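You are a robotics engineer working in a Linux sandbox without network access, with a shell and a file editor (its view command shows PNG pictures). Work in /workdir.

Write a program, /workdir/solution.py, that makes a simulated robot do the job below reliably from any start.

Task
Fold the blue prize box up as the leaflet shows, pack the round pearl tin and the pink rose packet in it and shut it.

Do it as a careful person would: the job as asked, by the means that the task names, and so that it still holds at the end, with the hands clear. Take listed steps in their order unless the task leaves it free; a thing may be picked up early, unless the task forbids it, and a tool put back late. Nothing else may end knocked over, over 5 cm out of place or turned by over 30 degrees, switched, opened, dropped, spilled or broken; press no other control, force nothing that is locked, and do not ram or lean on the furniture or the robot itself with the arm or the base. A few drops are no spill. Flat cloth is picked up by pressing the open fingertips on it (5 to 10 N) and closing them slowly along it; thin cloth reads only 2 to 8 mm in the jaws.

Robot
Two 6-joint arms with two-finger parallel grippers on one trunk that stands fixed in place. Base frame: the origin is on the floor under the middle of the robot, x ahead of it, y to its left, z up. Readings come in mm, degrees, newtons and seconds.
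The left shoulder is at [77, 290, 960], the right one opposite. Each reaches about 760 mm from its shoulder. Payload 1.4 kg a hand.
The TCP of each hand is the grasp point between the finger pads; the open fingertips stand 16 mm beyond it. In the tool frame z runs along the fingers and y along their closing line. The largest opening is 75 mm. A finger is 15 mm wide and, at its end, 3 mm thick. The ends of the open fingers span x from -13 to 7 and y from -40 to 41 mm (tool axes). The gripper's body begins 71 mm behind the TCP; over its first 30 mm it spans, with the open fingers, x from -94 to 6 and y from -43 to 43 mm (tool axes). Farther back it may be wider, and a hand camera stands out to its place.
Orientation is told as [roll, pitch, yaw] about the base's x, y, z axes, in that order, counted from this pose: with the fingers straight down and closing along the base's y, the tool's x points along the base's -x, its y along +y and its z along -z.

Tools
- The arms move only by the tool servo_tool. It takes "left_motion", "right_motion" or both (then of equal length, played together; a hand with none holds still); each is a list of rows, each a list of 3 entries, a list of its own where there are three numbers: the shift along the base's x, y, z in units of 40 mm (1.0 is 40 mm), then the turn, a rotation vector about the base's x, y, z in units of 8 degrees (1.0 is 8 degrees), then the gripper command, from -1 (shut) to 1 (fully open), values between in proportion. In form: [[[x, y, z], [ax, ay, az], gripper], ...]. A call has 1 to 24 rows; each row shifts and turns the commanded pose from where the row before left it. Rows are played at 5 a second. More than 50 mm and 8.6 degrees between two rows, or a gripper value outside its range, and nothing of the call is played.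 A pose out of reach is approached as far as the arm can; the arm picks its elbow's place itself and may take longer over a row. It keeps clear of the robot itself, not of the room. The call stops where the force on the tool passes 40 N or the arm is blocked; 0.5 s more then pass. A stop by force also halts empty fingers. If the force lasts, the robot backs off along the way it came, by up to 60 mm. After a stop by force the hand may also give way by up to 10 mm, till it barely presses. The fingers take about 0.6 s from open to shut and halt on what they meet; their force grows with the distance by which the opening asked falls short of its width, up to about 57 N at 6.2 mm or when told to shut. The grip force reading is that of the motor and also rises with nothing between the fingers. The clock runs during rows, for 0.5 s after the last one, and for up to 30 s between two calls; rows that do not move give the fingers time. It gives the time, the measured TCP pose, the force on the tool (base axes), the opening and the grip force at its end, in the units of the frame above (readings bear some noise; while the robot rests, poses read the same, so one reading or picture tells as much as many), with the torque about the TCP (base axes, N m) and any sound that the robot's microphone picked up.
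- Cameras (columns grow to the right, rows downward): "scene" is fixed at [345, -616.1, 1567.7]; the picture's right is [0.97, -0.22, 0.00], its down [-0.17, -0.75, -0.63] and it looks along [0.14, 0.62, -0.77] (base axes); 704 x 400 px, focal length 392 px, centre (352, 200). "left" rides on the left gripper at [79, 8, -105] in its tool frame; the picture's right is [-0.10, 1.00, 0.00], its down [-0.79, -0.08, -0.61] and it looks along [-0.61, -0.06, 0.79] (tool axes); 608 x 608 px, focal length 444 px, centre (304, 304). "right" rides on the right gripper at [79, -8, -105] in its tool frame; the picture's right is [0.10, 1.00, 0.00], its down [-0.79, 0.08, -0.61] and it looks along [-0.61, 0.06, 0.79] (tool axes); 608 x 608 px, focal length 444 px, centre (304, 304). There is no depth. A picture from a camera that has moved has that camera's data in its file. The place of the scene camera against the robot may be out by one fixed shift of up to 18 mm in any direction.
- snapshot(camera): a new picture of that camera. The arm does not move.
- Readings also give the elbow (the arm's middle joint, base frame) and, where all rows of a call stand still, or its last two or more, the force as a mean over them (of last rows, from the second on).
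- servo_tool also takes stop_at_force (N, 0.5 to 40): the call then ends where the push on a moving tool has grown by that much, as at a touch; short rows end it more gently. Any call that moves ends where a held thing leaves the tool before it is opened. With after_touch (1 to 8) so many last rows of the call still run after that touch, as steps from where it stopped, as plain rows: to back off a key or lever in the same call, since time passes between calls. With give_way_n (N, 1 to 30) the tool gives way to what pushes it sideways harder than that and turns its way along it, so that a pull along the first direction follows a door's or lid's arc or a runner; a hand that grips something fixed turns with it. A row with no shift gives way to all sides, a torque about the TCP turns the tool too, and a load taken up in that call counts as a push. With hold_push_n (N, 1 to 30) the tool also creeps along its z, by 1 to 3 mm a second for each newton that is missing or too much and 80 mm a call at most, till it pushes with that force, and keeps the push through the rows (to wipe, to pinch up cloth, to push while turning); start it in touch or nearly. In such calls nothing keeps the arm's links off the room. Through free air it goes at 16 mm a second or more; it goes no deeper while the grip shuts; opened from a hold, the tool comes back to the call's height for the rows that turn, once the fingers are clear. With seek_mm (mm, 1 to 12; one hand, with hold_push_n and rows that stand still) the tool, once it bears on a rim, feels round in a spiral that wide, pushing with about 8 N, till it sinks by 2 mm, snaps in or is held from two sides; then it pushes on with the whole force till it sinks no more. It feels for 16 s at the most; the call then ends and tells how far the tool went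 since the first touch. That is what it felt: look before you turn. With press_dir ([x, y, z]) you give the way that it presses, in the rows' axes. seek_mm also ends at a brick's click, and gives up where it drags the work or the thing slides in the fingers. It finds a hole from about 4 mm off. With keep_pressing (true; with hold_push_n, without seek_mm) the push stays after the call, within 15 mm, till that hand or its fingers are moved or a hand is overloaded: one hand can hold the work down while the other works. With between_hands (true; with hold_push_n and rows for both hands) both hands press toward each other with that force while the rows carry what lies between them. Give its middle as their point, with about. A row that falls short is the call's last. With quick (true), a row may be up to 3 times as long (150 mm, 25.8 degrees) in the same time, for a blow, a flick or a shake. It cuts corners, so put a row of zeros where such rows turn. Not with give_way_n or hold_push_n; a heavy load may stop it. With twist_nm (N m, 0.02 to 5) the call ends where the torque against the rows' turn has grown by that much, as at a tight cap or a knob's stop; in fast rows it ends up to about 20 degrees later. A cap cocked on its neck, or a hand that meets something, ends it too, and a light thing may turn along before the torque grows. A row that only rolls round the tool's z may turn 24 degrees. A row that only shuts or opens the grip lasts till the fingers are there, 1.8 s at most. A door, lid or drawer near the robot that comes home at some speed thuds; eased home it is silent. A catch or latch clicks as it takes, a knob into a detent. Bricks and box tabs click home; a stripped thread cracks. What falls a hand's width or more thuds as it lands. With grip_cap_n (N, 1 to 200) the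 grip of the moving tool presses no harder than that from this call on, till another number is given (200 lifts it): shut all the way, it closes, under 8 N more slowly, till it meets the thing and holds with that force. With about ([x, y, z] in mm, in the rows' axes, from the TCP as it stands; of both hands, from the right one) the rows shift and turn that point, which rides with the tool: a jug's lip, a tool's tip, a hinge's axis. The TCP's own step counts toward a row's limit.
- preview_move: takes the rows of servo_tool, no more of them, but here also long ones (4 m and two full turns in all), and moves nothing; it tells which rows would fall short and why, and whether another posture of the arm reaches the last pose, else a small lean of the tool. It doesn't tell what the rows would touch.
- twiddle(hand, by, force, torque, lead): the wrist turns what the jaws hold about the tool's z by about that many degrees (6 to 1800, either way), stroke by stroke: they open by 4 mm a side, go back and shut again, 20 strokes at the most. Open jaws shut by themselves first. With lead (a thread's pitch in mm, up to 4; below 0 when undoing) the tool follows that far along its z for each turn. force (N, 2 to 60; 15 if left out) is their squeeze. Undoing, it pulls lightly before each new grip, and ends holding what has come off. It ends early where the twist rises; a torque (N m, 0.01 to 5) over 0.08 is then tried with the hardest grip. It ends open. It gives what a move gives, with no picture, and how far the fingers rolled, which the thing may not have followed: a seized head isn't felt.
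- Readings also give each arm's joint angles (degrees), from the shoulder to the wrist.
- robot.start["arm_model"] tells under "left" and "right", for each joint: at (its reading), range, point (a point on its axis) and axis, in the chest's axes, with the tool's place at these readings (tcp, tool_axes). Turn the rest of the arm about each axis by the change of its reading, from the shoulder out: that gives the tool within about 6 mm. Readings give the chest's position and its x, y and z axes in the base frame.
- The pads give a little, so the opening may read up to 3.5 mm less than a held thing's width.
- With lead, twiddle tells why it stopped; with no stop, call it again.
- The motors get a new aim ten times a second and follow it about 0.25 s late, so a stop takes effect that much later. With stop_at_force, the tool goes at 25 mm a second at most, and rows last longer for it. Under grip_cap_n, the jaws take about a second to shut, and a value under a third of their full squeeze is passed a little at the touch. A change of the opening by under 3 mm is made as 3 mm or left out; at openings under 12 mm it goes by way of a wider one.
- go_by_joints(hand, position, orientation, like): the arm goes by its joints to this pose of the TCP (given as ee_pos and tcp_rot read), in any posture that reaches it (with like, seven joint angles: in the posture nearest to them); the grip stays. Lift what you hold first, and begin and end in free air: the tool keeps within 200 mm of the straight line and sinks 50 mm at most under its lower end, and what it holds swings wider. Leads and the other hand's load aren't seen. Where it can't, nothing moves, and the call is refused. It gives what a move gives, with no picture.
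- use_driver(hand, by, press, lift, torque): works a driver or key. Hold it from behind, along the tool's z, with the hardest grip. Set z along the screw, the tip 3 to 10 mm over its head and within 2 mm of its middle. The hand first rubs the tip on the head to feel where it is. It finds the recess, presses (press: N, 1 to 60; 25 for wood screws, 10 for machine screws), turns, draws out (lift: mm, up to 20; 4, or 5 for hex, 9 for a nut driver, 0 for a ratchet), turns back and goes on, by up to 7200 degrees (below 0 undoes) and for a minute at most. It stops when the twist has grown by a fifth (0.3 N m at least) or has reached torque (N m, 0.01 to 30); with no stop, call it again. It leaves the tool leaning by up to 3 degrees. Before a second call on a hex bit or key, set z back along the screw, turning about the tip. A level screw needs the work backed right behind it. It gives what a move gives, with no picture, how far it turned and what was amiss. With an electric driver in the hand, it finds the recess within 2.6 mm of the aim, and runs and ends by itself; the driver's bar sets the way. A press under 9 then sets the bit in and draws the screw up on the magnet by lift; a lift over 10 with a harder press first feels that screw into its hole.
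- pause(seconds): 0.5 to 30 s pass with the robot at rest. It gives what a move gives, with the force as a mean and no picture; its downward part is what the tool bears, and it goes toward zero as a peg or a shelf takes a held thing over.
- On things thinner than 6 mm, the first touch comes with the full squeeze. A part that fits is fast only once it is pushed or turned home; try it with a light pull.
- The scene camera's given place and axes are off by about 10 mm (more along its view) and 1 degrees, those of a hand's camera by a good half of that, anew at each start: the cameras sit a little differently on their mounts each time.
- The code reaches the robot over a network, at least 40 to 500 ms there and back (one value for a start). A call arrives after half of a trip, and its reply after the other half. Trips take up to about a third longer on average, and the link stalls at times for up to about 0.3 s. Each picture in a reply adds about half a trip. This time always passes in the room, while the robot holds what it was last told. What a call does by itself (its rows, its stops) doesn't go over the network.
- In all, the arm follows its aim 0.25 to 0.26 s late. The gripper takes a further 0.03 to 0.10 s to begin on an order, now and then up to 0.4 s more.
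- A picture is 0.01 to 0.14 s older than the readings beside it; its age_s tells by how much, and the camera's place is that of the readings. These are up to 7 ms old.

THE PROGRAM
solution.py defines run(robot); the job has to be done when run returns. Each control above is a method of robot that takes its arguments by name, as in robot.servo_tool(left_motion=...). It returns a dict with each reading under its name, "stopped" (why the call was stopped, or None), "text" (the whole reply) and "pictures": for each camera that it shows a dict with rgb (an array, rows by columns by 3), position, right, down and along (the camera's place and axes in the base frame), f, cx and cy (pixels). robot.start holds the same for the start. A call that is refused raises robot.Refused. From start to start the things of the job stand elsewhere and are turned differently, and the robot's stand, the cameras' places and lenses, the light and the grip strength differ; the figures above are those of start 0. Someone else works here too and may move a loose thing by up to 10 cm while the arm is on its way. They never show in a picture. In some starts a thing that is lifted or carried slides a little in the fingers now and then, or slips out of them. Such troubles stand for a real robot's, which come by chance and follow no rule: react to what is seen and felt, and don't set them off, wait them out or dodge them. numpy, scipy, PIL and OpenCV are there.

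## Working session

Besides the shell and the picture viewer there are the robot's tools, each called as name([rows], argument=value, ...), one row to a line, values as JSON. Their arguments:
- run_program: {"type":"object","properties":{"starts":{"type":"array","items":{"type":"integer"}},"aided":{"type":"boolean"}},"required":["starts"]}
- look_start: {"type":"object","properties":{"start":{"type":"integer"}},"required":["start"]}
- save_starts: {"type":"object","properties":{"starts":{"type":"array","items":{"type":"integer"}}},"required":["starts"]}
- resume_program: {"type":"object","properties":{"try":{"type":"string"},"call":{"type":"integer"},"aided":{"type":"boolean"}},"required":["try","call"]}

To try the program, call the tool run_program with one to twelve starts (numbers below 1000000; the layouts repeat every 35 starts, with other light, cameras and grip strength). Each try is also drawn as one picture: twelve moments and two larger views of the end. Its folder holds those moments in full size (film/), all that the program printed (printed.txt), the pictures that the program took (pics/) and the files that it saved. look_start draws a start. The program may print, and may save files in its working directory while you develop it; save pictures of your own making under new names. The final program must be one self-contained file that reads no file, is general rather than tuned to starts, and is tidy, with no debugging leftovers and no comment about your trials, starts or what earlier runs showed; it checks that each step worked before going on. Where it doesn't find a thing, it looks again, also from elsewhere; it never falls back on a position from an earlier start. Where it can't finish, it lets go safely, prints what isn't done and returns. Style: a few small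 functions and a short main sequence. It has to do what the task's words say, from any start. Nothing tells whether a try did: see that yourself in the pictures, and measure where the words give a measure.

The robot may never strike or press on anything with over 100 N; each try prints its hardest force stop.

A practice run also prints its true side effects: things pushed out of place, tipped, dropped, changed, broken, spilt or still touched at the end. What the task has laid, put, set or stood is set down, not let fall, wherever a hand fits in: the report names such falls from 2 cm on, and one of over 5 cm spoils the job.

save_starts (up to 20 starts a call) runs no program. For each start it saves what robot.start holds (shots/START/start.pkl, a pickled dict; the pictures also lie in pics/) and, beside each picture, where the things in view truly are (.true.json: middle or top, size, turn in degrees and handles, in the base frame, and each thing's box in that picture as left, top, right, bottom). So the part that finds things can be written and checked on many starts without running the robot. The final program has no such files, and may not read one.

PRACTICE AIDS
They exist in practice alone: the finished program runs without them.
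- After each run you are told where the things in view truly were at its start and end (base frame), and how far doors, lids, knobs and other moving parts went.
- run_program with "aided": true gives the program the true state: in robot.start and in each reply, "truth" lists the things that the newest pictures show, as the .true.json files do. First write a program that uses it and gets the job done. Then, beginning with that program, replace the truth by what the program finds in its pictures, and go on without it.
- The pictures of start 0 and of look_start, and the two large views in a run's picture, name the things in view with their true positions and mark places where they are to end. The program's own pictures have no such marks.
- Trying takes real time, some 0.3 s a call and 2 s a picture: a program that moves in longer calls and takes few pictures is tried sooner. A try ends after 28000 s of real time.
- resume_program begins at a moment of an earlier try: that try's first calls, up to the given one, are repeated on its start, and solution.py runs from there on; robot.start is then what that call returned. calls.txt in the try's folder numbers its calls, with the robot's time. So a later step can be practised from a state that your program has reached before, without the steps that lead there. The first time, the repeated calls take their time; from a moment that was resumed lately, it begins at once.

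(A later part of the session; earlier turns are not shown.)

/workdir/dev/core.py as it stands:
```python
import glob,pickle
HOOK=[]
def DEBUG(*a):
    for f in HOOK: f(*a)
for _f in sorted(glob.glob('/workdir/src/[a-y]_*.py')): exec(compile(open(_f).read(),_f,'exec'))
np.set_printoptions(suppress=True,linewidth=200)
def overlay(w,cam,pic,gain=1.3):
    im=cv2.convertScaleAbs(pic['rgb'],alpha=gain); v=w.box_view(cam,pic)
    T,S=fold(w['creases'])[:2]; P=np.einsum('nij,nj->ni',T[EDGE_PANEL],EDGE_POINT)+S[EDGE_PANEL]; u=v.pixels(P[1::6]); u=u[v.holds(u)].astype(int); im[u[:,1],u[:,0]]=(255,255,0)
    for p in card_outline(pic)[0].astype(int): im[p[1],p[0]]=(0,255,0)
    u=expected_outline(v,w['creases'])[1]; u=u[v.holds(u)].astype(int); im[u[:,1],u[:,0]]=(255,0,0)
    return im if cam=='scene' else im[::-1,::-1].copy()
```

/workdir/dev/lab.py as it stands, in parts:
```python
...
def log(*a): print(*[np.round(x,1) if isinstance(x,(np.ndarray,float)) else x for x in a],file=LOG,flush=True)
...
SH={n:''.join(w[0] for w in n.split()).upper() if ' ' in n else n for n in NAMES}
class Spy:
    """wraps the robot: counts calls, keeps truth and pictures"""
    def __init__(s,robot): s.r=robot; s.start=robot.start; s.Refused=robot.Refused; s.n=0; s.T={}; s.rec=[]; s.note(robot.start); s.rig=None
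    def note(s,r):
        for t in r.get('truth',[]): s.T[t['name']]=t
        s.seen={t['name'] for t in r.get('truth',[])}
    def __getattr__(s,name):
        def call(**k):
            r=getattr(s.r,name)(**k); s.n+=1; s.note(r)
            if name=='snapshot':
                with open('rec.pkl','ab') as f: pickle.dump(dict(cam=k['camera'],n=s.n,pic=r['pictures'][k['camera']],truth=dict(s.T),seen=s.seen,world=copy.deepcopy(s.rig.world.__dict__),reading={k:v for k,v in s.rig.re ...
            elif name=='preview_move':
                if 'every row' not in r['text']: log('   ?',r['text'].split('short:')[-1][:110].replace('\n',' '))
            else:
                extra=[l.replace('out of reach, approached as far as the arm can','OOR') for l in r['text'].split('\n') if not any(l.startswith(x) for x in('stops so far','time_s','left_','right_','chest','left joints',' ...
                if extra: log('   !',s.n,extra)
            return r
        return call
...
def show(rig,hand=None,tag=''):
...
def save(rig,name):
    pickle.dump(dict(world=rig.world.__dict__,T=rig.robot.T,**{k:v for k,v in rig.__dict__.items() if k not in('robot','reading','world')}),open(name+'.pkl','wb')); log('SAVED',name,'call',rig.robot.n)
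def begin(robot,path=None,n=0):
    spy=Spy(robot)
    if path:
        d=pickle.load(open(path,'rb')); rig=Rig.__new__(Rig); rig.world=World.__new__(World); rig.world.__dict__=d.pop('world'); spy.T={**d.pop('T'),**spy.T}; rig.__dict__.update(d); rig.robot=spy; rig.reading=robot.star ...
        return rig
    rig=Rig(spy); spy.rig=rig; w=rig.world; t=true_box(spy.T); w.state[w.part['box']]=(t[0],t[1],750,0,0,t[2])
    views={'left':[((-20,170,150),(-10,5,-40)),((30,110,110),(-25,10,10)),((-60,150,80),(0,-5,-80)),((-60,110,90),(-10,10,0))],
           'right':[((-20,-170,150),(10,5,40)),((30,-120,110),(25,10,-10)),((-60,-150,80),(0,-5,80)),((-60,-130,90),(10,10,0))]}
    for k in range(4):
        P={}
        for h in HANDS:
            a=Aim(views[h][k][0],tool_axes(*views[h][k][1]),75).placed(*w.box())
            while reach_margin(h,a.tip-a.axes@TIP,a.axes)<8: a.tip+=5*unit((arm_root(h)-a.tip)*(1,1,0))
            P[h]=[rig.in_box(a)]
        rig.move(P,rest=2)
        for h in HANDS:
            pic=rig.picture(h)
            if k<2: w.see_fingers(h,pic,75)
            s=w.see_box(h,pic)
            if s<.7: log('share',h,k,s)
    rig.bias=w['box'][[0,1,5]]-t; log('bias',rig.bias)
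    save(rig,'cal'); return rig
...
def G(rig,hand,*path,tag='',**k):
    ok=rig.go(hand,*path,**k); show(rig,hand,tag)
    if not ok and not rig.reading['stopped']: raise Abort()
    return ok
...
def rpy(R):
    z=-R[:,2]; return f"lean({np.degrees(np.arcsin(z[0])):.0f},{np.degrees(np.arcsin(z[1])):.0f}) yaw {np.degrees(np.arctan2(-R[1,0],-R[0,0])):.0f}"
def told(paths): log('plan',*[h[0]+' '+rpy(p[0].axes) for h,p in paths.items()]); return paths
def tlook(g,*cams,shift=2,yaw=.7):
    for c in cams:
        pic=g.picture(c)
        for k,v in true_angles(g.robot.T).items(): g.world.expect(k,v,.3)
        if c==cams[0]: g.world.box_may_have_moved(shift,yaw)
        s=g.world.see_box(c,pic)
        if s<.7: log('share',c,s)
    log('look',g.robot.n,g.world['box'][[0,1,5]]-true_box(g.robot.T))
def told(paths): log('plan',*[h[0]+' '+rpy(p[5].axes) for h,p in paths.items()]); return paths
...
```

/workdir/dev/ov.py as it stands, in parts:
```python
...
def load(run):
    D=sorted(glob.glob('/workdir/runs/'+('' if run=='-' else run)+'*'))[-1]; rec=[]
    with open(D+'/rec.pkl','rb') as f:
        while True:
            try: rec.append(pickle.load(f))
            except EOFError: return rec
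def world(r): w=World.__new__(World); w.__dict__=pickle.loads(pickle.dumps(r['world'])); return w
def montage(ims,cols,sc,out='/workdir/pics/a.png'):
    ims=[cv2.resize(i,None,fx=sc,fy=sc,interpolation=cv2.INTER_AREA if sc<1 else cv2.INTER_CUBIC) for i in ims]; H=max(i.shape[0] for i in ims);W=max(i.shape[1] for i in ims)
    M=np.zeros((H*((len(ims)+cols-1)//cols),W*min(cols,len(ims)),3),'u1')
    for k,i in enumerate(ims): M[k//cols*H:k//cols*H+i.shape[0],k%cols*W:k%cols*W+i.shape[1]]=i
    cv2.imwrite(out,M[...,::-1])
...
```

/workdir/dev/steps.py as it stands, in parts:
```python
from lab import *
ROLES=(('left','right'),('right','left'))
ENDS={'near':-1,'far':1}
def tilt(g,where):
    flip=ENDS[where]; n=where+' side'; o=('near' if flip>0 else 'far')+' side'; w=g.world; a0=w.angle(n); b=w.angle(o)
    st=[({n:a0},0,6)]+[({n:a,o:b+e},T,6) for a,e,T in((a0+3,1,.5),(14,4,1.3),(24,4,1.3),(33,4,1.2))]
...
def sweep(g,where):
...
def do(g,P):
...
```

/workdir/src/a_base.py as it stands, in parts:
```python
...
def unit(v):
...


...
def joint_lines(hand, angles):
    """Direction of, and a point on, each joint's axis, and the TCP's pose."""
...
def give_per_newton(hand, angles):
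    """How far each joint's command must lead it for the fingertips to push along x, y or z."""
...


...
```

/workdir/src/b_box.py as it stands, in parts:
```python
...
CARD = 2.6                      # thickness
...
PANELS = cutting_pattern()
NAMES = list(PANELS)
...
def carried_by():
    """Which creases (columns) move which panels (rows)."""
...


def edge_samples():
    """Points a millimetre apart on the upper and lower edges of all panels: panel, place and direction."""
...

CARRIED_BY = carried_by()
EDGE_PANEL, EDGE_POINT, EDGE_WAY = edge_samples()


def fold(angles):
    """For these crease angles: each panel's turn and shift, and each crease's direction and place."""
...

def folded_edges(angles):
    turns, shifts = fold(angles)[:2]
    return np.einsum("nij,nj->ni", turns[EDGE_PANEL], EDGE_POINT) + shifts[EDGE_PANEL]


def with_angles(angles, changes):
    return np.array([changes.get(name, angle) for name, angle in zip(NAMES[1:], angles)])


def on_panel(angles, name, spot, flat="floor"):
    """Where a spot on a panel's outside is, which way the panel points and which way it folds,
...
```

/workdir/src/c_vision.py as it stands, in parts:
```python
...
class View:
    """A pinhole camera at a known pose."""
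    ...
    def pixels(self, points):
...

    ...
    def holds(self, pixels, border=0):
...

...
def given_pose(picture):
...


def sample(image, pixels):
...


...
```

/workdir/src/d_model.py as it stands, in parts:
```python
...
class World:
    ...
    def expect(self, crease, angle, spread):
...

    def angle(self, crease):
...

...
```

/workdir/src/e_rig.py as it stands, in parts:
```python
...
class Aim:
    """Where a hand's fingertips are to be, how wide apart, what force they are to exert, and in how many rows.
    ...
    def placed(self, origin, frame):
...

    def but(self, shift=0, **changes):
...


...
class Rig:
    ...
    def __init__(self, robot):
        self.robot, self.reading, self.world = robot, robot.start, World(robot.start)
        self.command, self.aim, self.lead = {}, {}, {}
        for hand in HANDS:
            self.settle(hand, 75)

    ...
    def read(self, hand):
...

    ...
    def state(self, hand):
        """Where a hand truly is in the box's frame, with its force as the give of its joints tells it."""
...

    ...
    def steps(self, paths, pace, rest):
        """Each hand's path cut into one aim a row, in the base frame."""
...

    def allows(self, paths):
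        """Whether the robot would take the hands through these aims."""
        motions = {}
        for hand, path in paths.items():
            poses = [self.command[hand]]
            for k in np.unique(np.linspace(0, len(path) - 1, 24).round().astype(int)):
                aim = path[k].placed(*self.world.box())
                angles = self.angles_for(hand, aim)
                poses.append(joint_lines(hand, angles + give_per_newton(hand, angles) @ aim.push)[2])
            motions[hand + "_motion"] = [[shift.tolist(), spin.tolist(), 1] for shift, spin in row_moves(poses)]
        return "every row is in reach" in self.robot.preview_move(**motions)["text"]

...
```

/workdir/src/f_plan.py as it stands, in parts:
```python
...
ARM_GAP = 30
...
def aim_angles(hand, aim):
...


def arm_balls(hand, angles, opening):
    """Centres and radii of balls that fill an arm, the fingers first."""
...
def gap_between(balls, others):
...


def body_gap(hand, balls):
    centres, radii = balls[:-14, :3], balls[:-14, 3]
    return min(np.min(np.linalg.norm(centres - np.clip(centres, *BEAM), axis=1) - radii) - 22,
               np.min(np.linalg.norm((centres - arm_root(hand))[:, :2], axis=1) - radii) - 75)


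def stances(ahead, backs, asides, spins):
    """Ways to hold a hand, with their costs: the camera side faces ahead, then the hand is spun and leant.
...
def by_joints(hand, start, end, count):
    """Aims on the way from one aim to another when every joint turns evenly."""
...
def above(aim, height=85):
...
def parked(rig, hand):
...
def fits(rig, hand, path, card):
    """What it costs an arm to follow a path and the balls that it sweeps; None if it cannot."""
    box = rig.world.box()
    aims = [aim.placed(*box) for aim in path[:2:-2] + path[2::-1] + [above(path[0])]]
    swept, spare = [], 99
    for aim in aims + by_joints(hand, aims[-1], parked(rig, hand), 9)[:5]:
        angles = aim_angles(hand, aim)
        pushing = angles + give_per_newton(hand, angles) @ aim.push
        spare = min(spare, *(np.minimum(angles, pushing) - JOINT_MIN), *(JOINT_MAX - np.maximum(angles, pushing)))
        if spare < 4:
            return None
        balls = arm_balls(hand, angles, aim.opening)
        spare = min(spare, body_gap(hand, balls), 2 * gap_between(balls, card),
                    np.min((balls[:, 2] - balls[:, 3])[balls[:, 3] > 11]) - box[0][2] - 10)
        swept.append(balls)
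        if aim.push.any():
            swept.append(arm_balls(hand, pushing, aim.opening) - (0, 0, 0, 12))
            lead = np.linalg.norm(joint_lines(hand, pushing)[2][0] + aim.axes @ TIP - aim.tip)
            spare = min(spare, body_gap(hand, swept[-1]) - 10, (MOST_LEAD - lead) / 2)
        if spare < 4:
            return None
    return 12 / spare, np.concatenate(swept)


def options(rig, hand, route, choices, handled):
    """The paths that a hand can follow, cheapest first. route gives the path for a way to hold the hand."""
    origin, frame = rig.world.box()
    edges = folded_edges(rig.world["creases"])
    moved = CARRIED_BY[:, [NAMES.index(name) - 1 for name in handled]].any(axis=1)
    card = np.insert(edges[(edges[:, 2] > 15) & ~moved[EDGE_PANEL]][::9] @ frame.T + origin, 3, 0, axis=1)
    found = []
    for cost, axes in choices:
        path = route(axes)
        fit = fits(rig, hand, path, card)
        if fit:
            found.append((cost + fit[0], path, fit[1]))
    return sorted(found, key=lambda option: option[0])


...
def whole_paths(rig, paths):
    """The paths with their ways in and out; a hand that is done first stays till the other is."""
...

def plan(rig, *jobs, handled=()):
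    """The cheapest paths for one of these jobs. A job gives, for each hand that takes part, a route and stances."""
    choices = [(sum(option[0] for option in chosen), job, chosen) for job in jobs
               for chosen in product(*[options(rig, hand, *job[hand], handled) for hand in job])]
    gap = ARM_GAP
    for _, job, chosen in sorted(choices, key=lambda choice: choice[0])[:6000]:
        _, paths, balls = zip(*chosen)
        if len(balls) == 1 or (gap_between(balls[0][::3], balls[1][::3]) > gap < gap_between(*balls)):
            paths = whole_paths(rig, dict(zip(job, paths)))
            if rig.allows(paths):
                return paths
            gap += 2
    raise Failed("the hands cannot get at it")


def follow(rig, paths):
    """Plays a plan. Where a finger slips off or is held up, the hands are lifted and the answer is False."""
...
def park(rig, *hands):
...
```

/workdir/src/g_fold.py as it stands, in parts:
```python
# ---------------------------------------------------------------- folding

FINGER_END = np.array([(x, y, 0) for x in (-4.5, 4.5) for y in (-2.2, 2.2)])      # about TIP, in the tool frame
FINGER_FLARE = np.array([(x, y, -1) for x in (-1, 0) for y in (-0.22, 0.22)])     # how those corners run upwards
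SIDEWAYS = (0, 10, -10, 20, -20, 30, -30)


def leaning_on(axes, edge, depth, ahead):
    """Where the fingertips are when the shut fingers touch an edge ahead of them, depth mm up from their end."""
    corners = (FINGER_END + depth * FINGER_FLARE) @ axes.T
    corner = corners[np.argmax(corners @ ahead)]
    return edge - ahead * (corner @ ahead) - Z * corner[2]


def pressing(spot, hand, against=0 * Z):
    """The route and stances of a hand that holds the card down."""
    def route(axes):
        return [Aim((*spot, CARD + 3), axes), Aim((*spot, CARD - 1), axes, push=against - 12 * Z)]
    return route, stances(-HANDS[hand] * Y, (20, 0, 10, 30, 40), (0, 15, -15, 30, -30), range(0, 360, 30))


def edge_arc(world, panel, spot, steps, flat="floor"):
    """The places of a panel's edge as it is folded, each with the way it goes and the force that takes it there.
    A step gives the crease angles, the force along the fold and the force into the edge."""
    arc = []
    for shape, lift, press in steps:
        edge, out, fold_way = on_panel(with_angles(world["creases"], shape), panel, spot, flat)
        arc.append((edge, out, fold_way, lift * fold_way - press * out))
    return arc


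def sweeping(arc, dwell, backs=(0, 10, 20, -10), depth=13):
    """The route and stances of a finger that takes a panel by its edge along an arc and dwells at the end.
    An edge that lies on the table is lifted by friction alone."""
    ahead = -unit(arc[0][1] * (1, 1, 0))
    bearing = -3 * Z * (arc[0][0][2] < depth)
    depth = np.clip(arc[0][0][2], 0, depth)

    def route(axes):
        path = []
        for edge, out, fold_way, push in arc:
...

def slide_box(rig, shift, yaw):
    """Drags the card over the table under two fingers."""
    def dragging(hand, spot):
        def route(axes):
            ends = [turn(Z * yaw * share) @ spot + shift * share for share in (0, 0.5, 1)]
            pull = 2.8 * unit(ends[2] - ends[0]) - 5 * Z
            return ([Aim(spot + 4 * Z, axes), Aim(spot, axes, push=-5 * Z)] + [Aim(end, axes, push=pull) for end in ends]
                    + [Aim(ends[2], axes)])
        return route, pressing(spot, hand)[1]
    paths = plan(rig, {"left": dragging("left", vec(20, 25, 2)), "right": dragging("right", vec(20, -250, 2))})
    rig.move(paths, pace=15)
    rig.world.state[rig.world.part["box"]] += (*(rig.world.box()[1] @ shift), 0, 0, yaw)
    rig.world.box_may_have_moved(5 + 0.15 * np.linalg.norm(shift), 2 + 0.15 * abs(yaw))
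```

resume_program(try="021_start15", call=20, aided=true)

```text
start 15: the program ran to its end; ended at 42 s after 0 calls; force stops 0; side effects: none; picture: runs/031_start15/film.png
truly, at the start (base frame, mm): blue prize box middle [461.0, -76.0, 751.0], turned -175.0 degrees; round pearl tin middle [360.0, 229.0, 760.0], turned 10.0 degrees; blue prize box inside top [461.0, -78.0, 753.0], turned -175.0 degrees; pink rose packet middle [588.0, -475.0, 760.0], turned -86.0 degrees; blue prize box right back ear middle [355.0, -191.0, 751.0], turned to 0.0 degrees (shut 90.0, open 0.0); blue prize box right front ear middle [337.0, 21.0, 751.0], turned to -0.0 degrees (shut 90.0, open 0.0); blue prize box right lid wing middle [375.0, -294.0, 751.0], turned to 0.0 degrees (shut 90.0, open 0.0); blue prize box right side middle [346.0, -86.0, 751.0], turned to 0.0 degrees (shut 90.0, open 0.0); blue prize box back wall middle [470.0, -181.0, 751.0], turned to -0.0 degrees (shut 90.0, open 0.0); blue prize box lid middle [479.0, -281.0, 751.0], turned to 0.0 degrees (shut 90.0, open 0.0); blue prize box wall top middle [449.0, 57.0, 751.0], turned to -0.0 degrees (shut 90.0, open 0.0); blue prize box inner wall middle [447.0, 84.0, 751.0], turned to 0.0 degrees (shut 90.0, open 0.0); blue prize box front wall middle [452.0, 30.0, 751.0], turned to -0.0 degrees (shut 90.0, open 0.0); blue prize box lid flap middle [488.0, -377.0, 751.0], turned to 0.0 degrees (shut 90.0, open 0.0); blue prize box left back ear middle [585.0, -170.0, 751.0], turned to 0.0 degrees (shut 90.0, open 0.0); blue prize box left lid wing middle [585.0, -275.0, 751.0], turned to 0.0 degrees (shut 90.0, open 0.0)
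truly, at the end (base frame, mm): blue prize box middle [427.0, -26.0, 751.0], turned -178.0 degrees; round pearl tin middle [360.0, 229.0, 760.0], turned 10.0 degrees; blue prize box inside top [427.0, -27.0, 753.0], turned -178.0 degrees; pink rose packet middle [588.0, -475.0, 760.0], turned -86.0 degrees; blue prize box right lid wing middle [329.0, -239.0, 752.0], turned to 0.2 degrees (shut 90.0, open 0.0); blue prize box lid flap middle [438.0, -328.0, 752.0], turned to 0.2 degrees (shut 90.0, open 0.0); blue prize box lid middle [435.0, -232.0, 752.0], turned to -0.0 degrees (shut 90.0, open 0.0); blue prize box right back ear middle [315.0, -135.0, 752.0], turned to 0.3 degrees (shut 90.0, open 0.0); blue prize box inner wall middle [421.0, 134.0, 752.0], turned to 0.0 degrees (shut 90.0, open 0.0); blue prize box back wall middle [431.0, -131.0, 752.0], turned to 0.0 degrees (shut 90.0, open 0.0); blue prize box wall top middle [422.0, 108.0, 752.0], turned to 0.0 degrees (shut 90.0, open 0.0); blue prize box left lid wing middle [540.0, -231.0, 752.0], turned to 0.2 degrees (shut 90.0, open 0.0); blue prize box front wall middle [423.0, 80.0, 752.0], turned to 0.0 degrees (shut 90.0, open 0.0); blue prize box right side middle [311.0, -30.0, 752.0], turned to 0.2 degrees (shut 90.0, open 0.0); blue prize box left back ear middle [546.0, -126.0, 752.0], turned to 0.2 degrees (shut 90.0, open 0.0); blue prize box left front ear middle [538.0, 86.0, 752.0], turned to 0.0 degrees (shut 90.0, open 0.0)
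truly, parts that move: blue prize box right back ear turns from 90 (shut) to 0 (open) degrees: 0 at the start, 0 to 0.3 on the way, 0.3 at the end; blue prize box right front ear turns from 90 (shut) to 0 (open) degrees: -0 at the start, -0 to -0 on the way, -0 at the end; blue prize box right lid wing turns from 90 (shut) to 0 (open) degrees: 0 at the start, 0 to 0.2 on the way, 0.2 at the end; blue prize box right side turns from 90 (shut) to 0 (open) degrees: 0 at the start, 0 to 0.2 on the way, 0.2 at the end; blue prize box back wall turns from 90 (shut) to 0 (open) degrees: -0 at the start, -0 to -0 on the way, 0 at the end; blue prize box lid turns from 90 (shut) to 0 (open) degrees: 0 at the start, 0 to 0 on the way, -0 at the end; blue prize box wall top turns from 90 (shut) to 0 (open) degrees: -0 at the start, -0 to -0 on the way, 0 at the end; blue prize box inner wall turns from 90 (shut) to 0 (open) degrees: 0 at the start, 0 to 0 on the way, 0 at the end
```

```bash
bash /workdir/dev/L
```

```text
ABORT the hands cannot get at it
```

```bash
cd /workdir/dev; cat > dry.py <<'E'
from steps import *
import lab,time
lab.LOG=__import__('sys').stdout
START=pickle.load(open('/workdir/shots/15/start.pkl','rb'))
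class Dummy: start=START
def dry(x,y,yaw,**ang):
    g=Rig(Dummy()); w=g.world; w.state[w.part['box']]=(x,y,750,0,0,yaw); g.allows=lambda p:True
    inv={v:k for k,v in SH.items()}
    for k,v in ang.items(): w.expect(inv[k],v,.3)
    for h in HANDS: g.aim[h]=parked(g,h)
    return g
def diag(rig,*jobs,handled=()):
    out=[]
    for job in jobs:
        L=[options(rig,h,*job[h],handled) for h in job]; s=' '.join(f'{h[0]}:{len(l)}' for h,l in zip(job,L))
        if len(L)==2 and all(L):
            C=sorted(product(*L),key=lambda c:c[0][0]+c[1][0])[:2500]; G=np.array([gap_between(c[0][2][::3],c[1][2][::3]) for c in C]); s+=f' maxgap {G.max():.0f}'
            for c,gp in zip(C,G):
                if gp>45: s+=f' cost {c[0][0]+c[1][0]:.1f} '+' | '.join(rpy(o[1][0].axes) for o in c); break
        elif all(L): s+=' '+rpy(L[0][0][1][0].axes)
        out.append(s)
    return ' || '.join(out)
E
cat > t2.py <<'E'
from dry import *
import steps; steps.plan=diag
for x in(350,390,427,470):
    for where in ENDS: print(x,where,'tilt',tilt(dry(x,0,0),where)); print(x,where,'sweep',sweep(dry(x,0,0,FS=14,NS=14),where))
E
python3 t2.py
```

```text
350 near tilt l:4 r:75 maxgap 99 cost 2.8 lean(-0,20) yaw -90 | lean(-0,-20) yaw 90 || r:4 l:75 maxgap 99 cost 2.8 lean(-0,-20) yaw 90 | lean(-0,20) yaw -90
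350 near sweep l:0 r:128 || r:0 l:128
350 far tilt l:0 r:77 || r:0 l:77
350 far sweep l:11 r:158 maxgap 76 cost 2.0 lean(-10,10) yaw -0 | lean(-0,-20) yaw -58 || r:11 l:158 maxgap 76 cost 2.0 lean(-10,-10) yaw -0 | lean(-0,20) yaw 58
390 near tilt l:2 r:110 maxgap 99 cost 4.2 lean(-0,20) yaw 90 | lean(-0,-20) yaw 58 || r:2 l:110 maxgap 99 cost 4.2 lean(-0,-20) yaw -90 | lean(-0,20) yaw -58
390 near sweep l:11 r:125 maxgap 48 cost 4.1 lean(-0,30) yaw -90 | lean(-0,-30) yaw -27 || r:11 l:125 maxgap 48 cost 4.1 lean(-0,-30) yaw 90 | lean(-0,30) yaw 27
390 far tilt l:8 r:44 maxgap 99 cost 1.8 lean(-0,-0) yaw -90 | lean(-0,-20) yaw -58 || r:8 l:44 maxgap 99 cost 1.8 lean(-0,-0) yaw 90 | lean(-0,20) yaw 58
390 far sweep l:5 r:144 maxgap 74 cost 4.3 lean(-9,30) yaw -0 | lean(-0,-20) yaw -0 || r:5 l:144 maxgap 74 cost 4.3 lean(-9,-30) yaw -0 | lean(-0,20) yaw -122
427 near tilt l:0 r:143 || r:0 l:143
427 near sweep l:24 r:106 maxgap 62 cost 3.8 lean(-9,30) yaw -96 | lean(-0,-20) yaw -0 || r:24 l:106 maxgap 62 cost 3.9 lean(-0,-30) yaw 90 | lean(-0,30) yaw 27
427 far tilt l:10 r:13 maxgap 99 cost 2.9 lean(-0,-0) yaw -90 | lean(-0,-30) yaw -56 || r:10 l:13 maxgap 99 cost 2.9 lean(-0,-0) yaw 90 | lean(-0,30) yaw 56
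427 far sweep l:3 r:131 maxgap 74 cost 4.8 lean(-9,30) yaw 84 | lean(-0,-20) yaw -28 || r:3 l:131 maxgap 74 cost 4.8 lean(-9,-30) yaw -84 | lean(-0,20) yaw 28
470 near tilt l:0 r:154 || r:0 l:154
470 near sweep l:21 r:78 maxgap 62 cost 3.8 lean(-9,30) yaw -96 | lean(-0,-20) yaw -0 || r:21 l:78 maxgap 62 cost 4.1 lean(-0,-30) yaw 90 | lean(-0,30) yaw 27
470 far tilt l:9 r:0 || r:9 l:0
470 far sweep l:0 r:107 || r:0 l:107
```

```bash
cd /workdir/dev; cat > t2.py <<'E'
from core import *
import json
ims=[]
for s in range(35):
    T={}
    for f in glob.glob(f'/workdir/shots/{s}/pics/*.true.json'):
        for t in json.load(open(f))['things']: T[t['name']]=t
    b=T.get('blue prize box'); l=T.get('box leaflet')
    if l: print(s,b and (b['centre'][:2],b['yaw']),l['centre'][:2],l['yaw'],end=' | ')
    if l: L=l
    st=pickle.load(open(f'/workdir/shots/{s}/start.pkl','rb')); pic=st['pictures']['scene']; v=View(pic,*given_pose(pic))
    gx,gy=np.meshgrid(np.arange(900,100,-5.),np.arange(550,-650,-5.),indexing='ij'); P=np.stack([gx,gy,0*gx+750],-1); u=v.pixels(P)
    im=sample(pic['rgb'],u); im[~v.holds(u)]=0; im=cv2.convertScaleAbs(im,alpha=1.25)
    for x in range(200,900,100): im[(900-x)//5,::4]=255
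    im[::4,110]=255
    cv2.putText(im,str(s),(2,14),0,.5,(255,255,0),1); ims.append(im)
print(L)
from ov import montage
montage(ims,7,1.0)
E
python3 t2.py
```

```text
Traceback (most recent call last):
  File "/workdir/dev/t2.py", line 17, in <module>
    print(L)
          ^
NameError: name 'L' is not defined. Did you mean: 'l'?
```

View /workdir/pics/a.png

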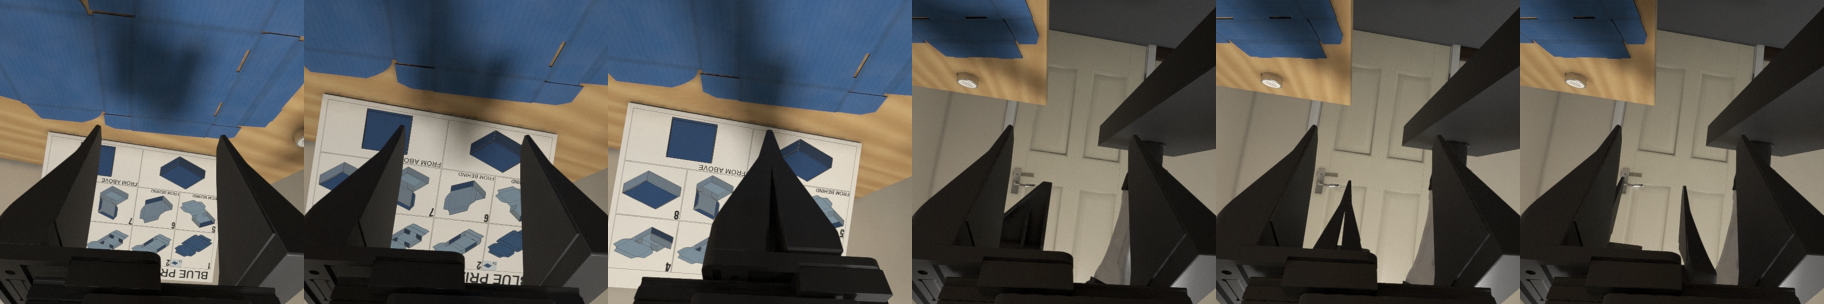

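```bash
cd /workdir/dev; sed -i '/^print(L)/d' t2.py; python3 t2.py && echo ok
```

```text
ok
```

View /workdir/pics/a.png

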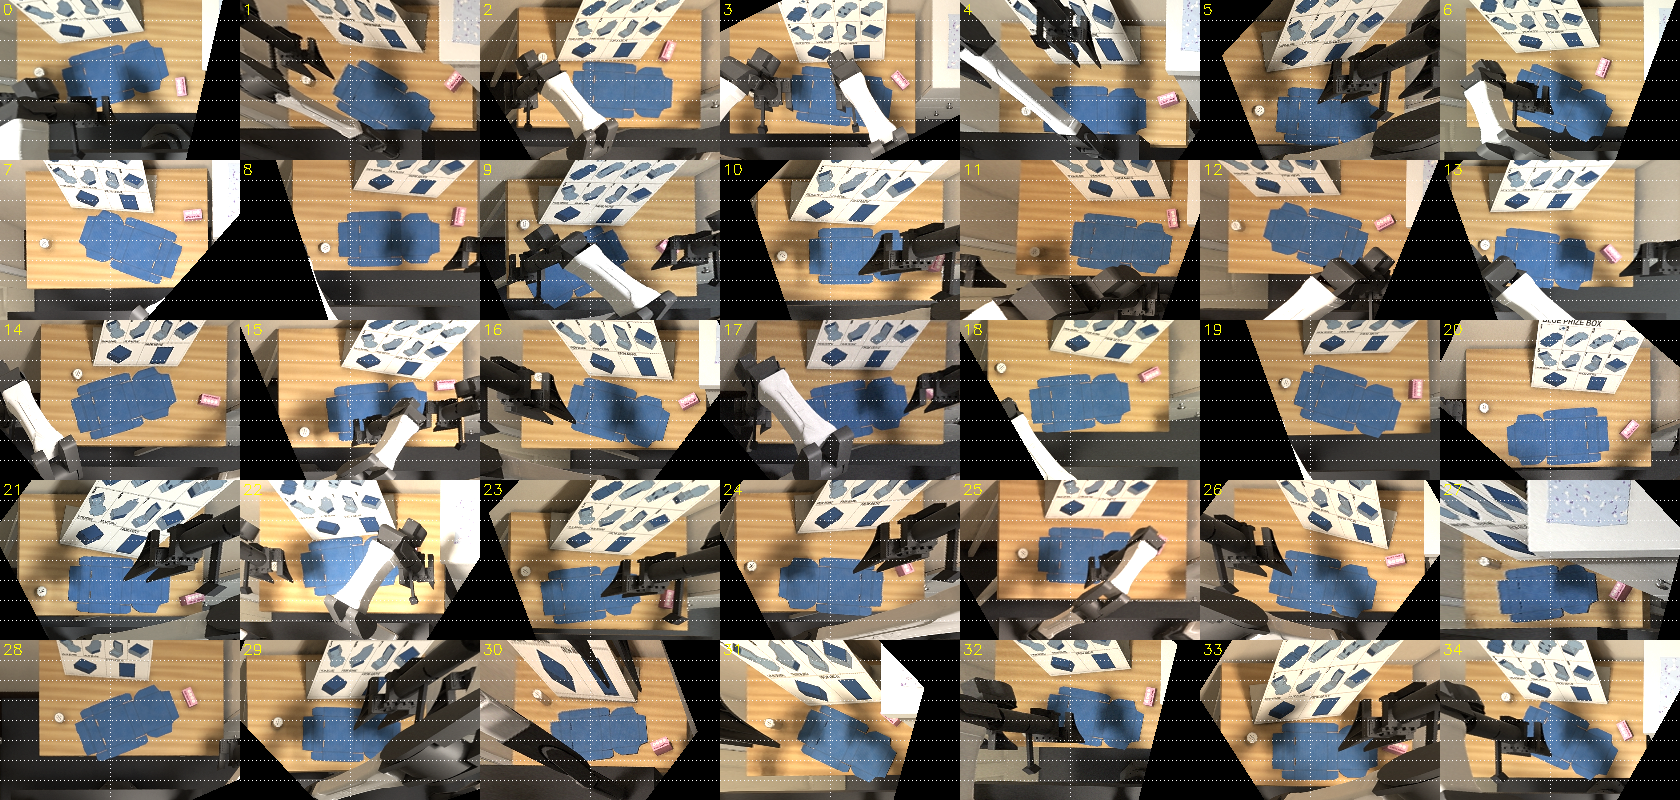

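```bash
cd /workdir; python3 - <<'E'
p='src/b_box.py'; s=open(p).read()
s=s.replace('''CARRIED_BY = carried_by()''','''def face_samples(step=12):
    """Points spread over the edges and faces of all panels: panel and place."""
    grid = list(product(np.arange(-144.0, 144, step), np.arange(-324.0, 186, step)))
    rows = np.array([(k, x, y, CARD) for k, name in enumerate(NAMES) for x, y in grid
                     if cv2.pointPolygonTest(np.float32(PANELS[name][3]), (x, y), False) > 0])
    return np.r_[rows[:, 0].astype(int), EDGE_PANEL[::step + 1]], np.r_[rows[:, 1:], EDGE_POINT[::step + 1]]


CARRIED_BY = carried_by()''')
s=s.replace('''EDGE_WAY = edge_samples()
''','''EDGE_WAY = edge_samples()
FACE_PANEL, FACE_POINT = face_samples()
''')
a=s.index('def folded_edges'); b=s.index('def with_angles')
s=s[:a]+'''def raised_card(angles, flat="floor", without=()):
    """Points on the parts of the card that stand off the table."""
    turns, shifts = fold(angles)[:2]
    base = NAMES.index(flat)
    points = (np.einsum("nij,nj->ni", turns[FACE_PANEL], FACE_POINT) + shifts[FACE_PANEL] - shifts[base]) @ turns[base]
    return points[(points[:, 2] > 12) & ~np.isin(FACE_PANEL, [NAMES.index(name) for name in without])]


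'''+s[b:]
open(p,'w').write(s)

p='src/f_plan.py'; s=open(p).read()
a=s.index('def options'); b=s.index('    found = []')
s=s[:a]+'''def options(rig, hand, route, choices, card):
    """The paths that a hand can follow clear of the card, cheapest first. route gives the path for a stance."""
    origin, frame = rig.world.box()
    card = cKDTree(np.r_[card @ frame.T + origin, rig.obstacles])
'''+s[b:]
s=s.replace("2 * gap_between(balls, card),","2 * np.min(card.query(balls[:, :3], distance_upper_bound=90)[0] - balls[:, 3]),")
s=s.replace("def plan(rig, *jobs, handled=()):","def plan(rig, *jobs):").replace("*job[hand], handled)","*job[hand])")
open(p,'w').write(s)

p='src/e_rig.py'; s=open(p).read()
s=s.replace("        self.command, self.aim, self.lead = {}, {}, {}\n","        self.command, self.aim, self.lead, self.obstacles = {}, {}, {}, np.zeros((1, 3))\n")
open(p,'w').write(s)

p='src/g_fold.py'; s=open(p).read()
b=s.index('def slide_box')
s='''# ---------------------------------------------------------------- folding

SIDEWAYS = (0, 10, -10, 20, -20, 30, -30)
ROLES = (("left", "right"), ("right", "left"))


def leaning_on(axes, edge, depth, ahead, opening=0):
    """Where the fingertips are when the hindmost finger touches an edge ahead of it, depth mm up from its end."""
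    thickness = 2.2 + 0.22 * depth
    faces = (opening / 2 + vec(0, thickness)) * -np.sign(axes[:, 1] @ ahead) if opening else (-thickness, thickness)
    corners = np.array(list(product((-4.5 - depth, 4.5), faces, [-depth]))) @ axes.T
    corner = corners[np.argmax(corners @ (ahead - 0.1 * Z))]
    return edge - ahead * (corner @ ahead) - Z * corner[2]


def pressing(spot, hand, against=0 * Z):
    """The route and stances of a hand that holds the card down."""
    def route(axes):
        return [Aim((*spot, CARD + 3), axes), Aim((*spot, CARD - 1), axes, push=against - 12 * Z)]
    return route, stances(-HANDS[hand] * Y, (20, 0, 10, 30, 40), (0, 15, -15, 30, -30), range(0, 360, 30))


def sweeping(arc, depth, opening, dwell):
    """The route and stances of a finger that takes a panel by its edge along an arc and dwells at the end.
    With no depth to get under it, the edge is lifted off the table by friction alone."""
    ahead, clearance = -unit(arc[0][1] * (1, 1, 0)), arc[0][0][2] - depth
    bearing = -3 * Z * (abs(clearance) < 1)

    def route(axes):
        path = []
        for (edge, out, fold_way, push), gap in zip(arc, opening * np.linspace(1, 0.4, len(arc))):
            places = leaning_on(axes, edge, depth, ahead, gap), leaning_on(axes, edge - 13 * out, 0, ahead, gap)
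            path.append(Aim(min(places, key=lambda place: place @ ahead), axes, gap, push, 3, fold_way))
        seat, end = path[0], path[-1]
        path[:1] = [seat.but(8 * Z - 12 * ahead, push=0 * Z), seat.but(-9 * ahead, push=bearing, rows=3),
                    seat.but(push=seat.push + bearing, rows=4)]
        return path + [end.but(rows=dwell, way=end.way), end.but(-15 * end.way, push=0 * Z, rows=3),
                       end.but(25 * out - 15 * end.way, push=0 * Z)]
    if opening:
        least = np.degrees(np.arcsin(np.clip((CARD + 3 - clearance) / opening, -0.2, 1)))
        return route, stances(ahead, least + vec(8, 0, 16), SIDEWAYS, (90, -90))
    return route, stances(ahead, (8, 0, 16), SIDEWAYS, (90, -90)) + stances(ahead, (0, 10, -10), SIDEWAYS, [0])


def fold_job(world, roles, panel, spot, steps, held, flat="floor", depth=None, opening=0, dwell=25):
    """A job in which one hand holds the panel named flat down at one spot and the other moves a panel's edge.
    A step gives the crease angles, the force along the fold and the force into the edge."""
    shapes, arc = [with_angles(world["creases"], step[0]) for step in steps], []
    for angles, (_, lift, press) in zip(shapes, steps):
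        edge, out, fold_way = on_panel(angles, panel, spot, flat)
        arc.append((edge, out, fold_way, lift * fold_way - press * out))
    moving = [name for name, row in zip(NAMES, CARRIED_BY - CARRIED_BY[NAMES.index(flat)])
              if np.any(row * (shapes[-1] - shapes[0]))]
    depth = np.clip(arc[0][0][2], 0, 12) if depth is None else depth
    return {roles[0]: (*sweeping(arc, depth, opening, dwell), raised_card(shapes[0], flat, moving)),
            roles[1]: (*pressing(held, roles[1], 2.5 * PANELS[panel][1]),
                       np.concatenate([raised_card(angles, flat) for angles in shapes]))}


'''+s[b:]
s=s.replace("return route, pressing(spot, hand)[1]","return route, pressing(spot, hand)[1], raised_card(rig.world[\"creases\"])")
open(p,'w').write(s)
p='dev/lab.py'; s=open(p).read()
s=s.replace("spy.rig=rig; spy.n=n\n","spy.rig=rig; spy.n=n; rig.__dict__.setdefault('obstacles',np.zeros((1,3)))\n        for a in rig.aim.values(): a.rows=1; a.way=None\n")
open(p,'w').write(s)
p='dev/dry.py'; s=open(p).read()
s=s.replace(",handled=()","").replace(",handled","").replace("rpy(o[1][0].axes) for o in c","rpy(o[1][0].axes).replace('lean','').replace(' yaw ','') for o in c")
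open(p,'w').write(s)
E
cat > dev/steps.py <<'E'
from lab import *
ENDS={'near':-1,'far':1}
def tilt(g,where):
    flip=ENDS[where]; n=where+' side'; o=('near' if flip>0 else 'far')+' side'; w=g.world; a0=w.angle(n); b=w.angle(o)
    st=[({n:a0},0,6)]+[({n:a,o:b+e},T,6) for a,e,T in((a0+3,1,.5),(14,4,1.3),(28,4,1.3),(42,4,1.2))]
    return plan(g,*[fold_job(w,r,o,(-flip*139.4,30*HANDS[r[0]]),st,(105*flip,15*HANDS[r[1]]),n,opening=op,dwell=10) for r in ROLES for op in ((0,75) if b>12 else (0,))])
def sweep(g,where):
    flip=ENDS[where]; n=where+' side'; w=g.world; a0=w.angle(n)
    st=[({n:a},T,N) for a,T,N in[(a0,0,5),(a0+15,3,6),(55,3.3,4),(72,3,2),(90,3,0),(110,3,0),(130,3,0),(145,3,0),(155,3,0)]]
    return plan(g,*[fold_job(w,r,n,(flip*139.4,45*HANDS[r[0]]),st,(0,25*HANDS[r[1]]),opening=75) for r in ROLES])
def do(g,P):
    ok=follow(g,told(P)); park(g,*HANDS); tlook(g,'left','right'); show(g)
    if not ok: raise Abort
E
cd dev; cat > t2.py <<'E'
from dry import *
import steps; steps.plan=diag; steps.ROLES=ROLES[:1]
for x in(335,390,427,445):
    print(x,'tilt1',tilt(dry(x,20,0),'near')); print(x,'tilt2',tilt(dry(x,20,0,NS=20),'far'))
    for where in ENDS: print(x,where,'sweep',sweep(dry(x,20,0,FS=20,NS=20),where))
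E
python3 t2.py
```

```text
335 tilt1 l:17 r:13 maxgap 99 cost 3.0 (-0,20)-0 | (-0,-20)90
335 tilt2 l:0 r:54 || l:0 r:54
335 near sweep l:0 r:117
335 far sweep l:16 r:118 maxgap 75 cost 3.3 (8,30)-85 | (-0,-20)-58
390 tilt1 l:6 r:49 maxgap 99 cost 3.3 (-0,20)90 | (-0,-20)90
390 tilt2 l:10 r:22 maxgap 99 cost 2.3 (-0,-0)-90 | (-0,-20)-58 || l:16 r:22 maxgap 99 cost 1.8 (-9,-0)-90 | (-0,-20)-58
390 near sweep l:21 r:106 maxgap 60 cost 3.1 (-16,20)-96 | (-0,-30)-0
390 far sweep l:10 r:126 maxgap 75 cost 3.0 (8,20)93 | (-0,-20)-58
427 tilt1 l:0 r:91
427 tilt2 l:15 r:4 maxgap 99 cost 3.3 (-8,-0)-90 | (-0,-30)-56 || l:15 r:4 maxgap 99 cost 3.3 (-9,-0)-90 | (-0,-30)-56
427 near sweep l:20 r:87 maxgap 60 cost 2.9 (-16,20)-96 | (-0,-30)-0
427 far sweep l:5 r:119 maxgap 75 cost 3.1 (1,20)90 | (-0,-20)-58
445 tilt1 l:0 r:100
445 tilt2 l:15 r:0 || l:15 r:0
445 near sweep l:19 r:75 maxgap 60 cost 3.0 (-16,20)-96 | (-0,-30)-0
445 far sweep l:2 r:114 maxgap 74 cost 3.1 (1,20)90 | (-0,-20)-58
```

```bash
cd /workdir/dev; cat >> dry.py <<'E'
def why(rig,hand,route,choices,card,top=2):
    box=rig.world.box(); tree=cKDTree(np.r_[card@box[1].T+box[0],rig.obstacles]); R=[]
    for c,axes in choices:
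        path=route(axes); aims=[a.placed(*box) for a in path+[above(path[0])]]; aims+=by_joints(hand,aims[-1],parked(rig,hand),9)[:5]; M={}
        def put(k,v,i): M[k]=min(M.get(k,(99,0)),(round(v),i))
        for i,a in enumerate(aims):
            q=aim_angles(hand,a); p=q+give_per_newton(hand,q)@a.push; b=arm_balls(hand,q,a.opening)
            for j in range(6): put(f'q{j+1}',min(min(q[j],p[j])-JOINT_MIN[j],JOINT_MAX[j]-max(q[j],p[j])),i)
            put('body',body_gap(hand,b),i); put('card',2*np.min(tree.query(b[:,:3])[0]-b[:,3]),i); put('table',np.min((b[:,2]-b[:,3])[b[:,3]>11])-760,i)
            if a.push.any(): put('cbody',body_gap(hand,arm_balls(hand,p,a.opening))+2,i); put('lead',(MOST_LEAD-np.linalg.norm(joint_lines(hand,p)[2][0]+a.axes@TIP-a.tip))/2,i)
        R.append((sorted((v,k) for k,v in M.items())[:3],rpy(axes)))
    for r in sorted(R,reverse=True)[:top]: print('   ',hand,r[1],' '.join(f'{k}={v[0]}@{v[1]}' for v,k in r[0]))
def explain(rig,*jobs):
    for job in jobs:
        for h in job:
            if len(options(rig,h,*job[h]))<3: why(rig,h,*job[h])
    return diag(rig,*jobs)
E
cat > t2.py <<'E'
from dry import *
import steps; steps.plan=explain; steps.ROLES=ROLES[:1]
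for x,y in((335,20),(335,-60),(350,20),(445,20),(445,-60)):
    print(x,y,'tilt2',tilt(dry(x,y,0,NS=20),'far'))
    if x<400: print(x,'sweep',sweep(dry(x,y,0,FS=20,NS=20),'near'))
E
python3 t2.py
```

```text
    left lean(10,-0) yaw -180 body=-34@0 cbody=-30@2 q6=-10@6
    left lean(10,-10) yaw -180 body=-34@0 cbody=-33@2 q6=-7@6
    left lean(-1,20) yaw -90 body=-13@0 cbody=24@2 lead=33@2
    left lean(-1,30) yaw -91 body=-13@0 cbody=24@2 q3=30@0
335 20 tilt2 l:0 r:54 || l:0 r:54
    left lean(-1,30) yaw -91 body=-13@0 cbody=21@2 q3=27@0
    left lean(-1,-0) yaw -90 body=-13@0 cbody=20@2 lead=31@3
335 sweep l:0 r:117
    left lean(10,-0) yaw -180 body=-34@0 cbody=-30@2 q6=-2@6
    left lean(10,-10) yaw -180 body=-34@0 cbody=-33@2 q6=-1@6
    left lean(-1,30) yaw -91 body=-13@0 cbody=24@2 lead=34@2
    left lean(-1,20) yaw -90 body=-13@0 cbody=24@2 lead=34@2
335 -60 tilt2 l:0 r:74 || l:0 r:74
    left lean(-1,-0) yaw -90 body=-13@0 cbody=20@2 lead=31@3
    left lean(-1,20) yaw -90 body=-13@0 cbody=20@2 lead=30@3
335 sweep l:0 r:125
    left lean(-0,20) yaw -90 body=-22@0 cbody=12@2 lead=34@2
    left lean(-0,10) yaw -90 body=-22@0 cbody=11@2 q4=28@9
    left lean(-1,20) yaw -90 body=2@0 lead=32@2 q4=36@9
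    left lean(-1,30) yaw -91 body=2@0 q3=32@0 lead=32@2
350 20 tilt2 l:0 r:46 || l:0 r:46
    left lean(-1,-10) yaw -90 body=2@0 q4=30@14 lead=32@3
    left lean(-1,-0) yaw -90 body=2@0 lead=30@3 q4=33@19
350 sweep l:0 r:119
    right lean(-0,-40) yaw 90 lead=3@1 q3=4@2 table=20@1
    right lean(-15,-19) yaw 58 q3=1@2 lead=3@1 card=15@1
    right lean(-0,-40) yaw 90 lead=3@1 q3=4@2 table=20@1
    right lean(-15,-19) yaw 58 q3=1@2 lead=3@1 card=15@1
445 20 tilt2 l:15 r:0 || l:15 r:0
445 -60 tilt2 l:11 r:11 maxgap 99 cost 2.5 (-8,10)-91 | (-0,-30)-56 || l:11 r:11 maxgap 99 cost 2.6 (-9,10)-92 | (-0,-30)-56
```

```bash
cd /workdir; python3 - <<'E'
p='src/f_plan.py'; s=open(p).read()
s=s.replace("axis=1) - radii) - 22,","axis=1) - radii) - 4,").replace("body_gap(hand, swept[-1]) - 10,","body_gap(hand, swept[-1]) - 18,")
s=s.replace('''    gap = ARM_GAP
    for _, job, chosen in sorted(choices, key=lambda choice: choice[0])[:6000]:
        _, paths, balls = zip(*chosen)
        if len(balls) == 1 or (gap_between(balls[0][::3], balls[1][::3]) > gap < gap_between(*balls)):
            paths = whole_paths(rig, dict(zip(job, paths)))
            if rig.allows(paths):
                return paths
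            gap += 2
''','''    gap, refused = ARM_GAP, []
    for _, job, chosen in sorted(choices, key=lambda choice: choice[0])[:6000]:
        _, paths, balls = zip(*chosen)
        if any(path in refused for path in paths):
            continue
        if len(balls) == 1 or (gap_between(balls[0][::3], balls[1][::3]) > gap < gap_between(*balls)):
            whole = whole_paths(rig, dict(zip(job, paths)))
            objection = rig.objection(whole)
            if not objection:
                return whole
            if "other arm" in objection:
                gap = max(gap + 2, gap_between(balls[0], balls[-1]) - 5)
            else:
                refused += [path for hand, path in zip(job, paths) if hand in objection]
''')
open(p,'w').write(s)
p='src/e_rig.py'; s=open(p).read()
s=s.replace('''def allows(self, paths):
        """Whether the robot would take the hands through these aims."""''','''def objection(self, paths):
        """Why the robot would not take the hands through these aims, if so."""''')
s=s.replace('''        return "every row is in reach" in self.robot.preview_move(**motions)["text"]''','''        lines = self.robot.preview_move(**motions)["text"].splitlines()
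        return " ".join(line for line in lines if "fall short" in line)''')
open(p,'w').write(s)
p='dev/dry.py'; s=open(p).read(); s=s.replace("g.allows=lambda p:True","g.objection=lambda p:''"); open(p,'w').write(s)
p='dev/lab.py'; s=open(p).read()
s=s.replace("if 'every row' not in r['text']: log('   ?',r['text'].split('short:')[-1][:110].replace('\\n',' '))","if 'fall short' in r['text']: log('   ?',r['text'][:200].replace('\\n',' // '))")
open(p,'w').write(s)
p='dev/steps.py'; s=open(p).read()
s=s.replace("def tilt(g,where):","def tilt(g,where,depth=None):").replace("n,opening=op,dwell=10)","n,depth,op,10)").replace("def sweep(g,where):","def sweep(g,where,depth=None):").replace("opening=75)","depth=depth,opening=75)")
s=s.replace("[(a0,0,5),(a0+15,3,6),(55,3.3,4),","[(a0,0,5),(a0+15,3.5,6),((a0+70)/2,3.5,5),(55,3.3,4),")
open(p,'w').write(s)
E
cat > solution.py <<'E'
import sys; sys.path.insert(0,'/workdir/dev')
from steps import *
@guarded
def run(robot):
    g=begin(robot,'/workdir/runs/021_start15/a.pkl',20); w=g.world
    slide_box(g,vec(-30,30,0),-2); park(g,*HANDS); tlook(g,'left','right'); show(g)
    do(g,tilt(g,'far',10)); do(g,sweep(g,'near',10)); do(g,sweep(g,'far')); save(g,'a')
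E
```

```text
(no output)
```

resume_program(try="021_start15", call=20, aided=true)

```text
start 15: the program ran to its end; ended at 143 s after 46 calls; force stops 0; side effects: none; picture: runs/032_start15/film.png
truly, at the start (base frame, mm): blue prize box middle [461.0, -76.0, 751.0], turned -175.0 degrees; round pearl tin middle [360.0, 229.0, 760.0], turned 10.0 degrees; blue prize box inside top [461.0, -78.0, 753.0], turned -175.0 degrees; pink rose packet middle [588.0, -475.0, 760.0], turned -86.0 degrees; blue prize box right back ear middle [355.0, -191.0, 751.0], turned to 0.0 degrees (shut 90.0, open 0.0); blue prize box right front ear middle [337.0, 21.0, 751.0], turned to -0.0 degrees (shut 90.0, open 0.0); blue prize box right lid wing middle [375.0, -294.0, 751.0], turned to 0.0 degrees (shut 90.0, open 0.0); blue prize box right side middle [346.0, -86.0, 751.0], turned to 0.0 degrees (shut 90.0, open 0.0); blue prize box back wall middle [470.0, -181.0, 751.0], turned to -0.0 degrees (shut 90.0, open 0.0); blue prize box lid middle [479.0, -281.0, 751.0], turned to 0.0 degrees (shut 90.0, open 0.0); blue prize box wall top middle [449.0, 57.0, 751.0], turned to -0.0 degrees (shut 90.0, open 0.0); blue prize box inner wall middle [447.0, 84.0, 751.0], turned to 0.0 degrees (shut 90.0, open 0.0); blue prize box front wall middle [452.0, 30.0, 751.0], turned to -0.0 degrees (shut 90.0, open 0.0); blue prize box lid flap middle [488.0, -377.0, 751.0], turned to 0.0 degrees (shut 90.0, open 0.0); blue prize box left back ear middle [585.0, -170.0, 751.0], turned to 0.0 degrees (shut 90.0, open 0.0); blue prize box left lid wing middle [585.0, -275.0, 751.0], turned to 0.0 degrees (shut 90.0, open 0.0)
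truly, at the end (base frame, mm): blue prize box middle [467.0, -26.0, 751.0], turned 169.0 degrees; round pearl tin middle [360.0, 229.0, 760.0], turned 10.0 degrees; blue prize box inside top [466.0, -28.0, 753.0], turned 169.0 degrees; pink rose packet middle [588.0, -475.0, 760.0], turned -86.0 degrees; blue prize box lid flap middle [411.0, -323.0, 752.0], turned to 0.2 degrees (shut 90.0, open 0.0); blue prize box right lid wing middle [324.0, -212.0, 752.0], turned to 0.2 degrees (shut 90.0, open 0.0); blue prize box lid middle [428.0, -229.0, 752.0], turned to -0.0 degrees (shut 90.0, open 0.0); blue prize box right back ear middle [340.0, -109.0, 767.0], turned to 0.1 degrees (shut 90.0, open 0.0); blue prize box right front ear middle [379.0, 100.0, 767.0], turned to -0.1 degrees (shut 90.0, open 0.0); blue prize box back wall middle [447.0, -130.0, 752.0], turned to 0.0 degrees (shut 90.0, open 0.0); blue prize box left lid wing middle [531.0, -251.0, 752.0], turned to 1.4 degrees (shut 90.0, open 0.0); blue prize box inner wall middle [496.0, 131.0, 753.0], turned to 0.1 degrees (shut 90.0, open 0.0); blue prize box wall top middle [491.0, 105.0, 752.0], turned to 0.1 degrees (shut 90.0, open 0.0); blue prize box front wall middle [486.0, 78.0, 752.0], turned to 0.9 degrees (shut 90.0, open 0.0); blue prize box left back ear middle [560.0, -151.0, 755.0], turned to 0.2 degrees (shut 90.0, open 0.0); blue prize box right side middle [359.0, -6.0, 767.0], turned to 41.4 degrees (shut 90.0, open 0.0)
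truly, parts that move: blue prize box right back ear turns from 90 (shut) to 0 (open) degrees: 0 at the start, 0 to 0.3 on the way, 0.1 at the end; blue prize box right front ear turns from 90 (shut) to 0 (open) degrees: -0 at the start, -0.1 to -0 on the way, -0.1 at the end; blue prize box right lid wing turns from 90 (shut) to 0 (open) degrees: 0 at the start, 0 to 0.2 on the way, 0.2 at the end; blue prize box right side turns from 90 (shut) to 0 (open) degrees: 0 at the start, 0 to 74.5 on the way, 41.4 at the end; blue prize box back wall turns from 90 (shut) to 0 (open) degrees: -0 at the start, -0 to 12.2 on the way, 0 at the end; blue prize box lid turns from 90 (shut) to 0 (open) degrees: 0 at the start, -0.2 to 5.3 on the way, -0 at the end; blue prize box wall top turns from 90 (shut) to 0 (open) degrees: -0 at the start, -0 to 0.1 on the way, 0.1 at the end; blue prize box inner wall turns from 90 (shut) to 0 (open) degrees: 0 at the start, 0 to 0.1 on the way, 0.1 at the end
```

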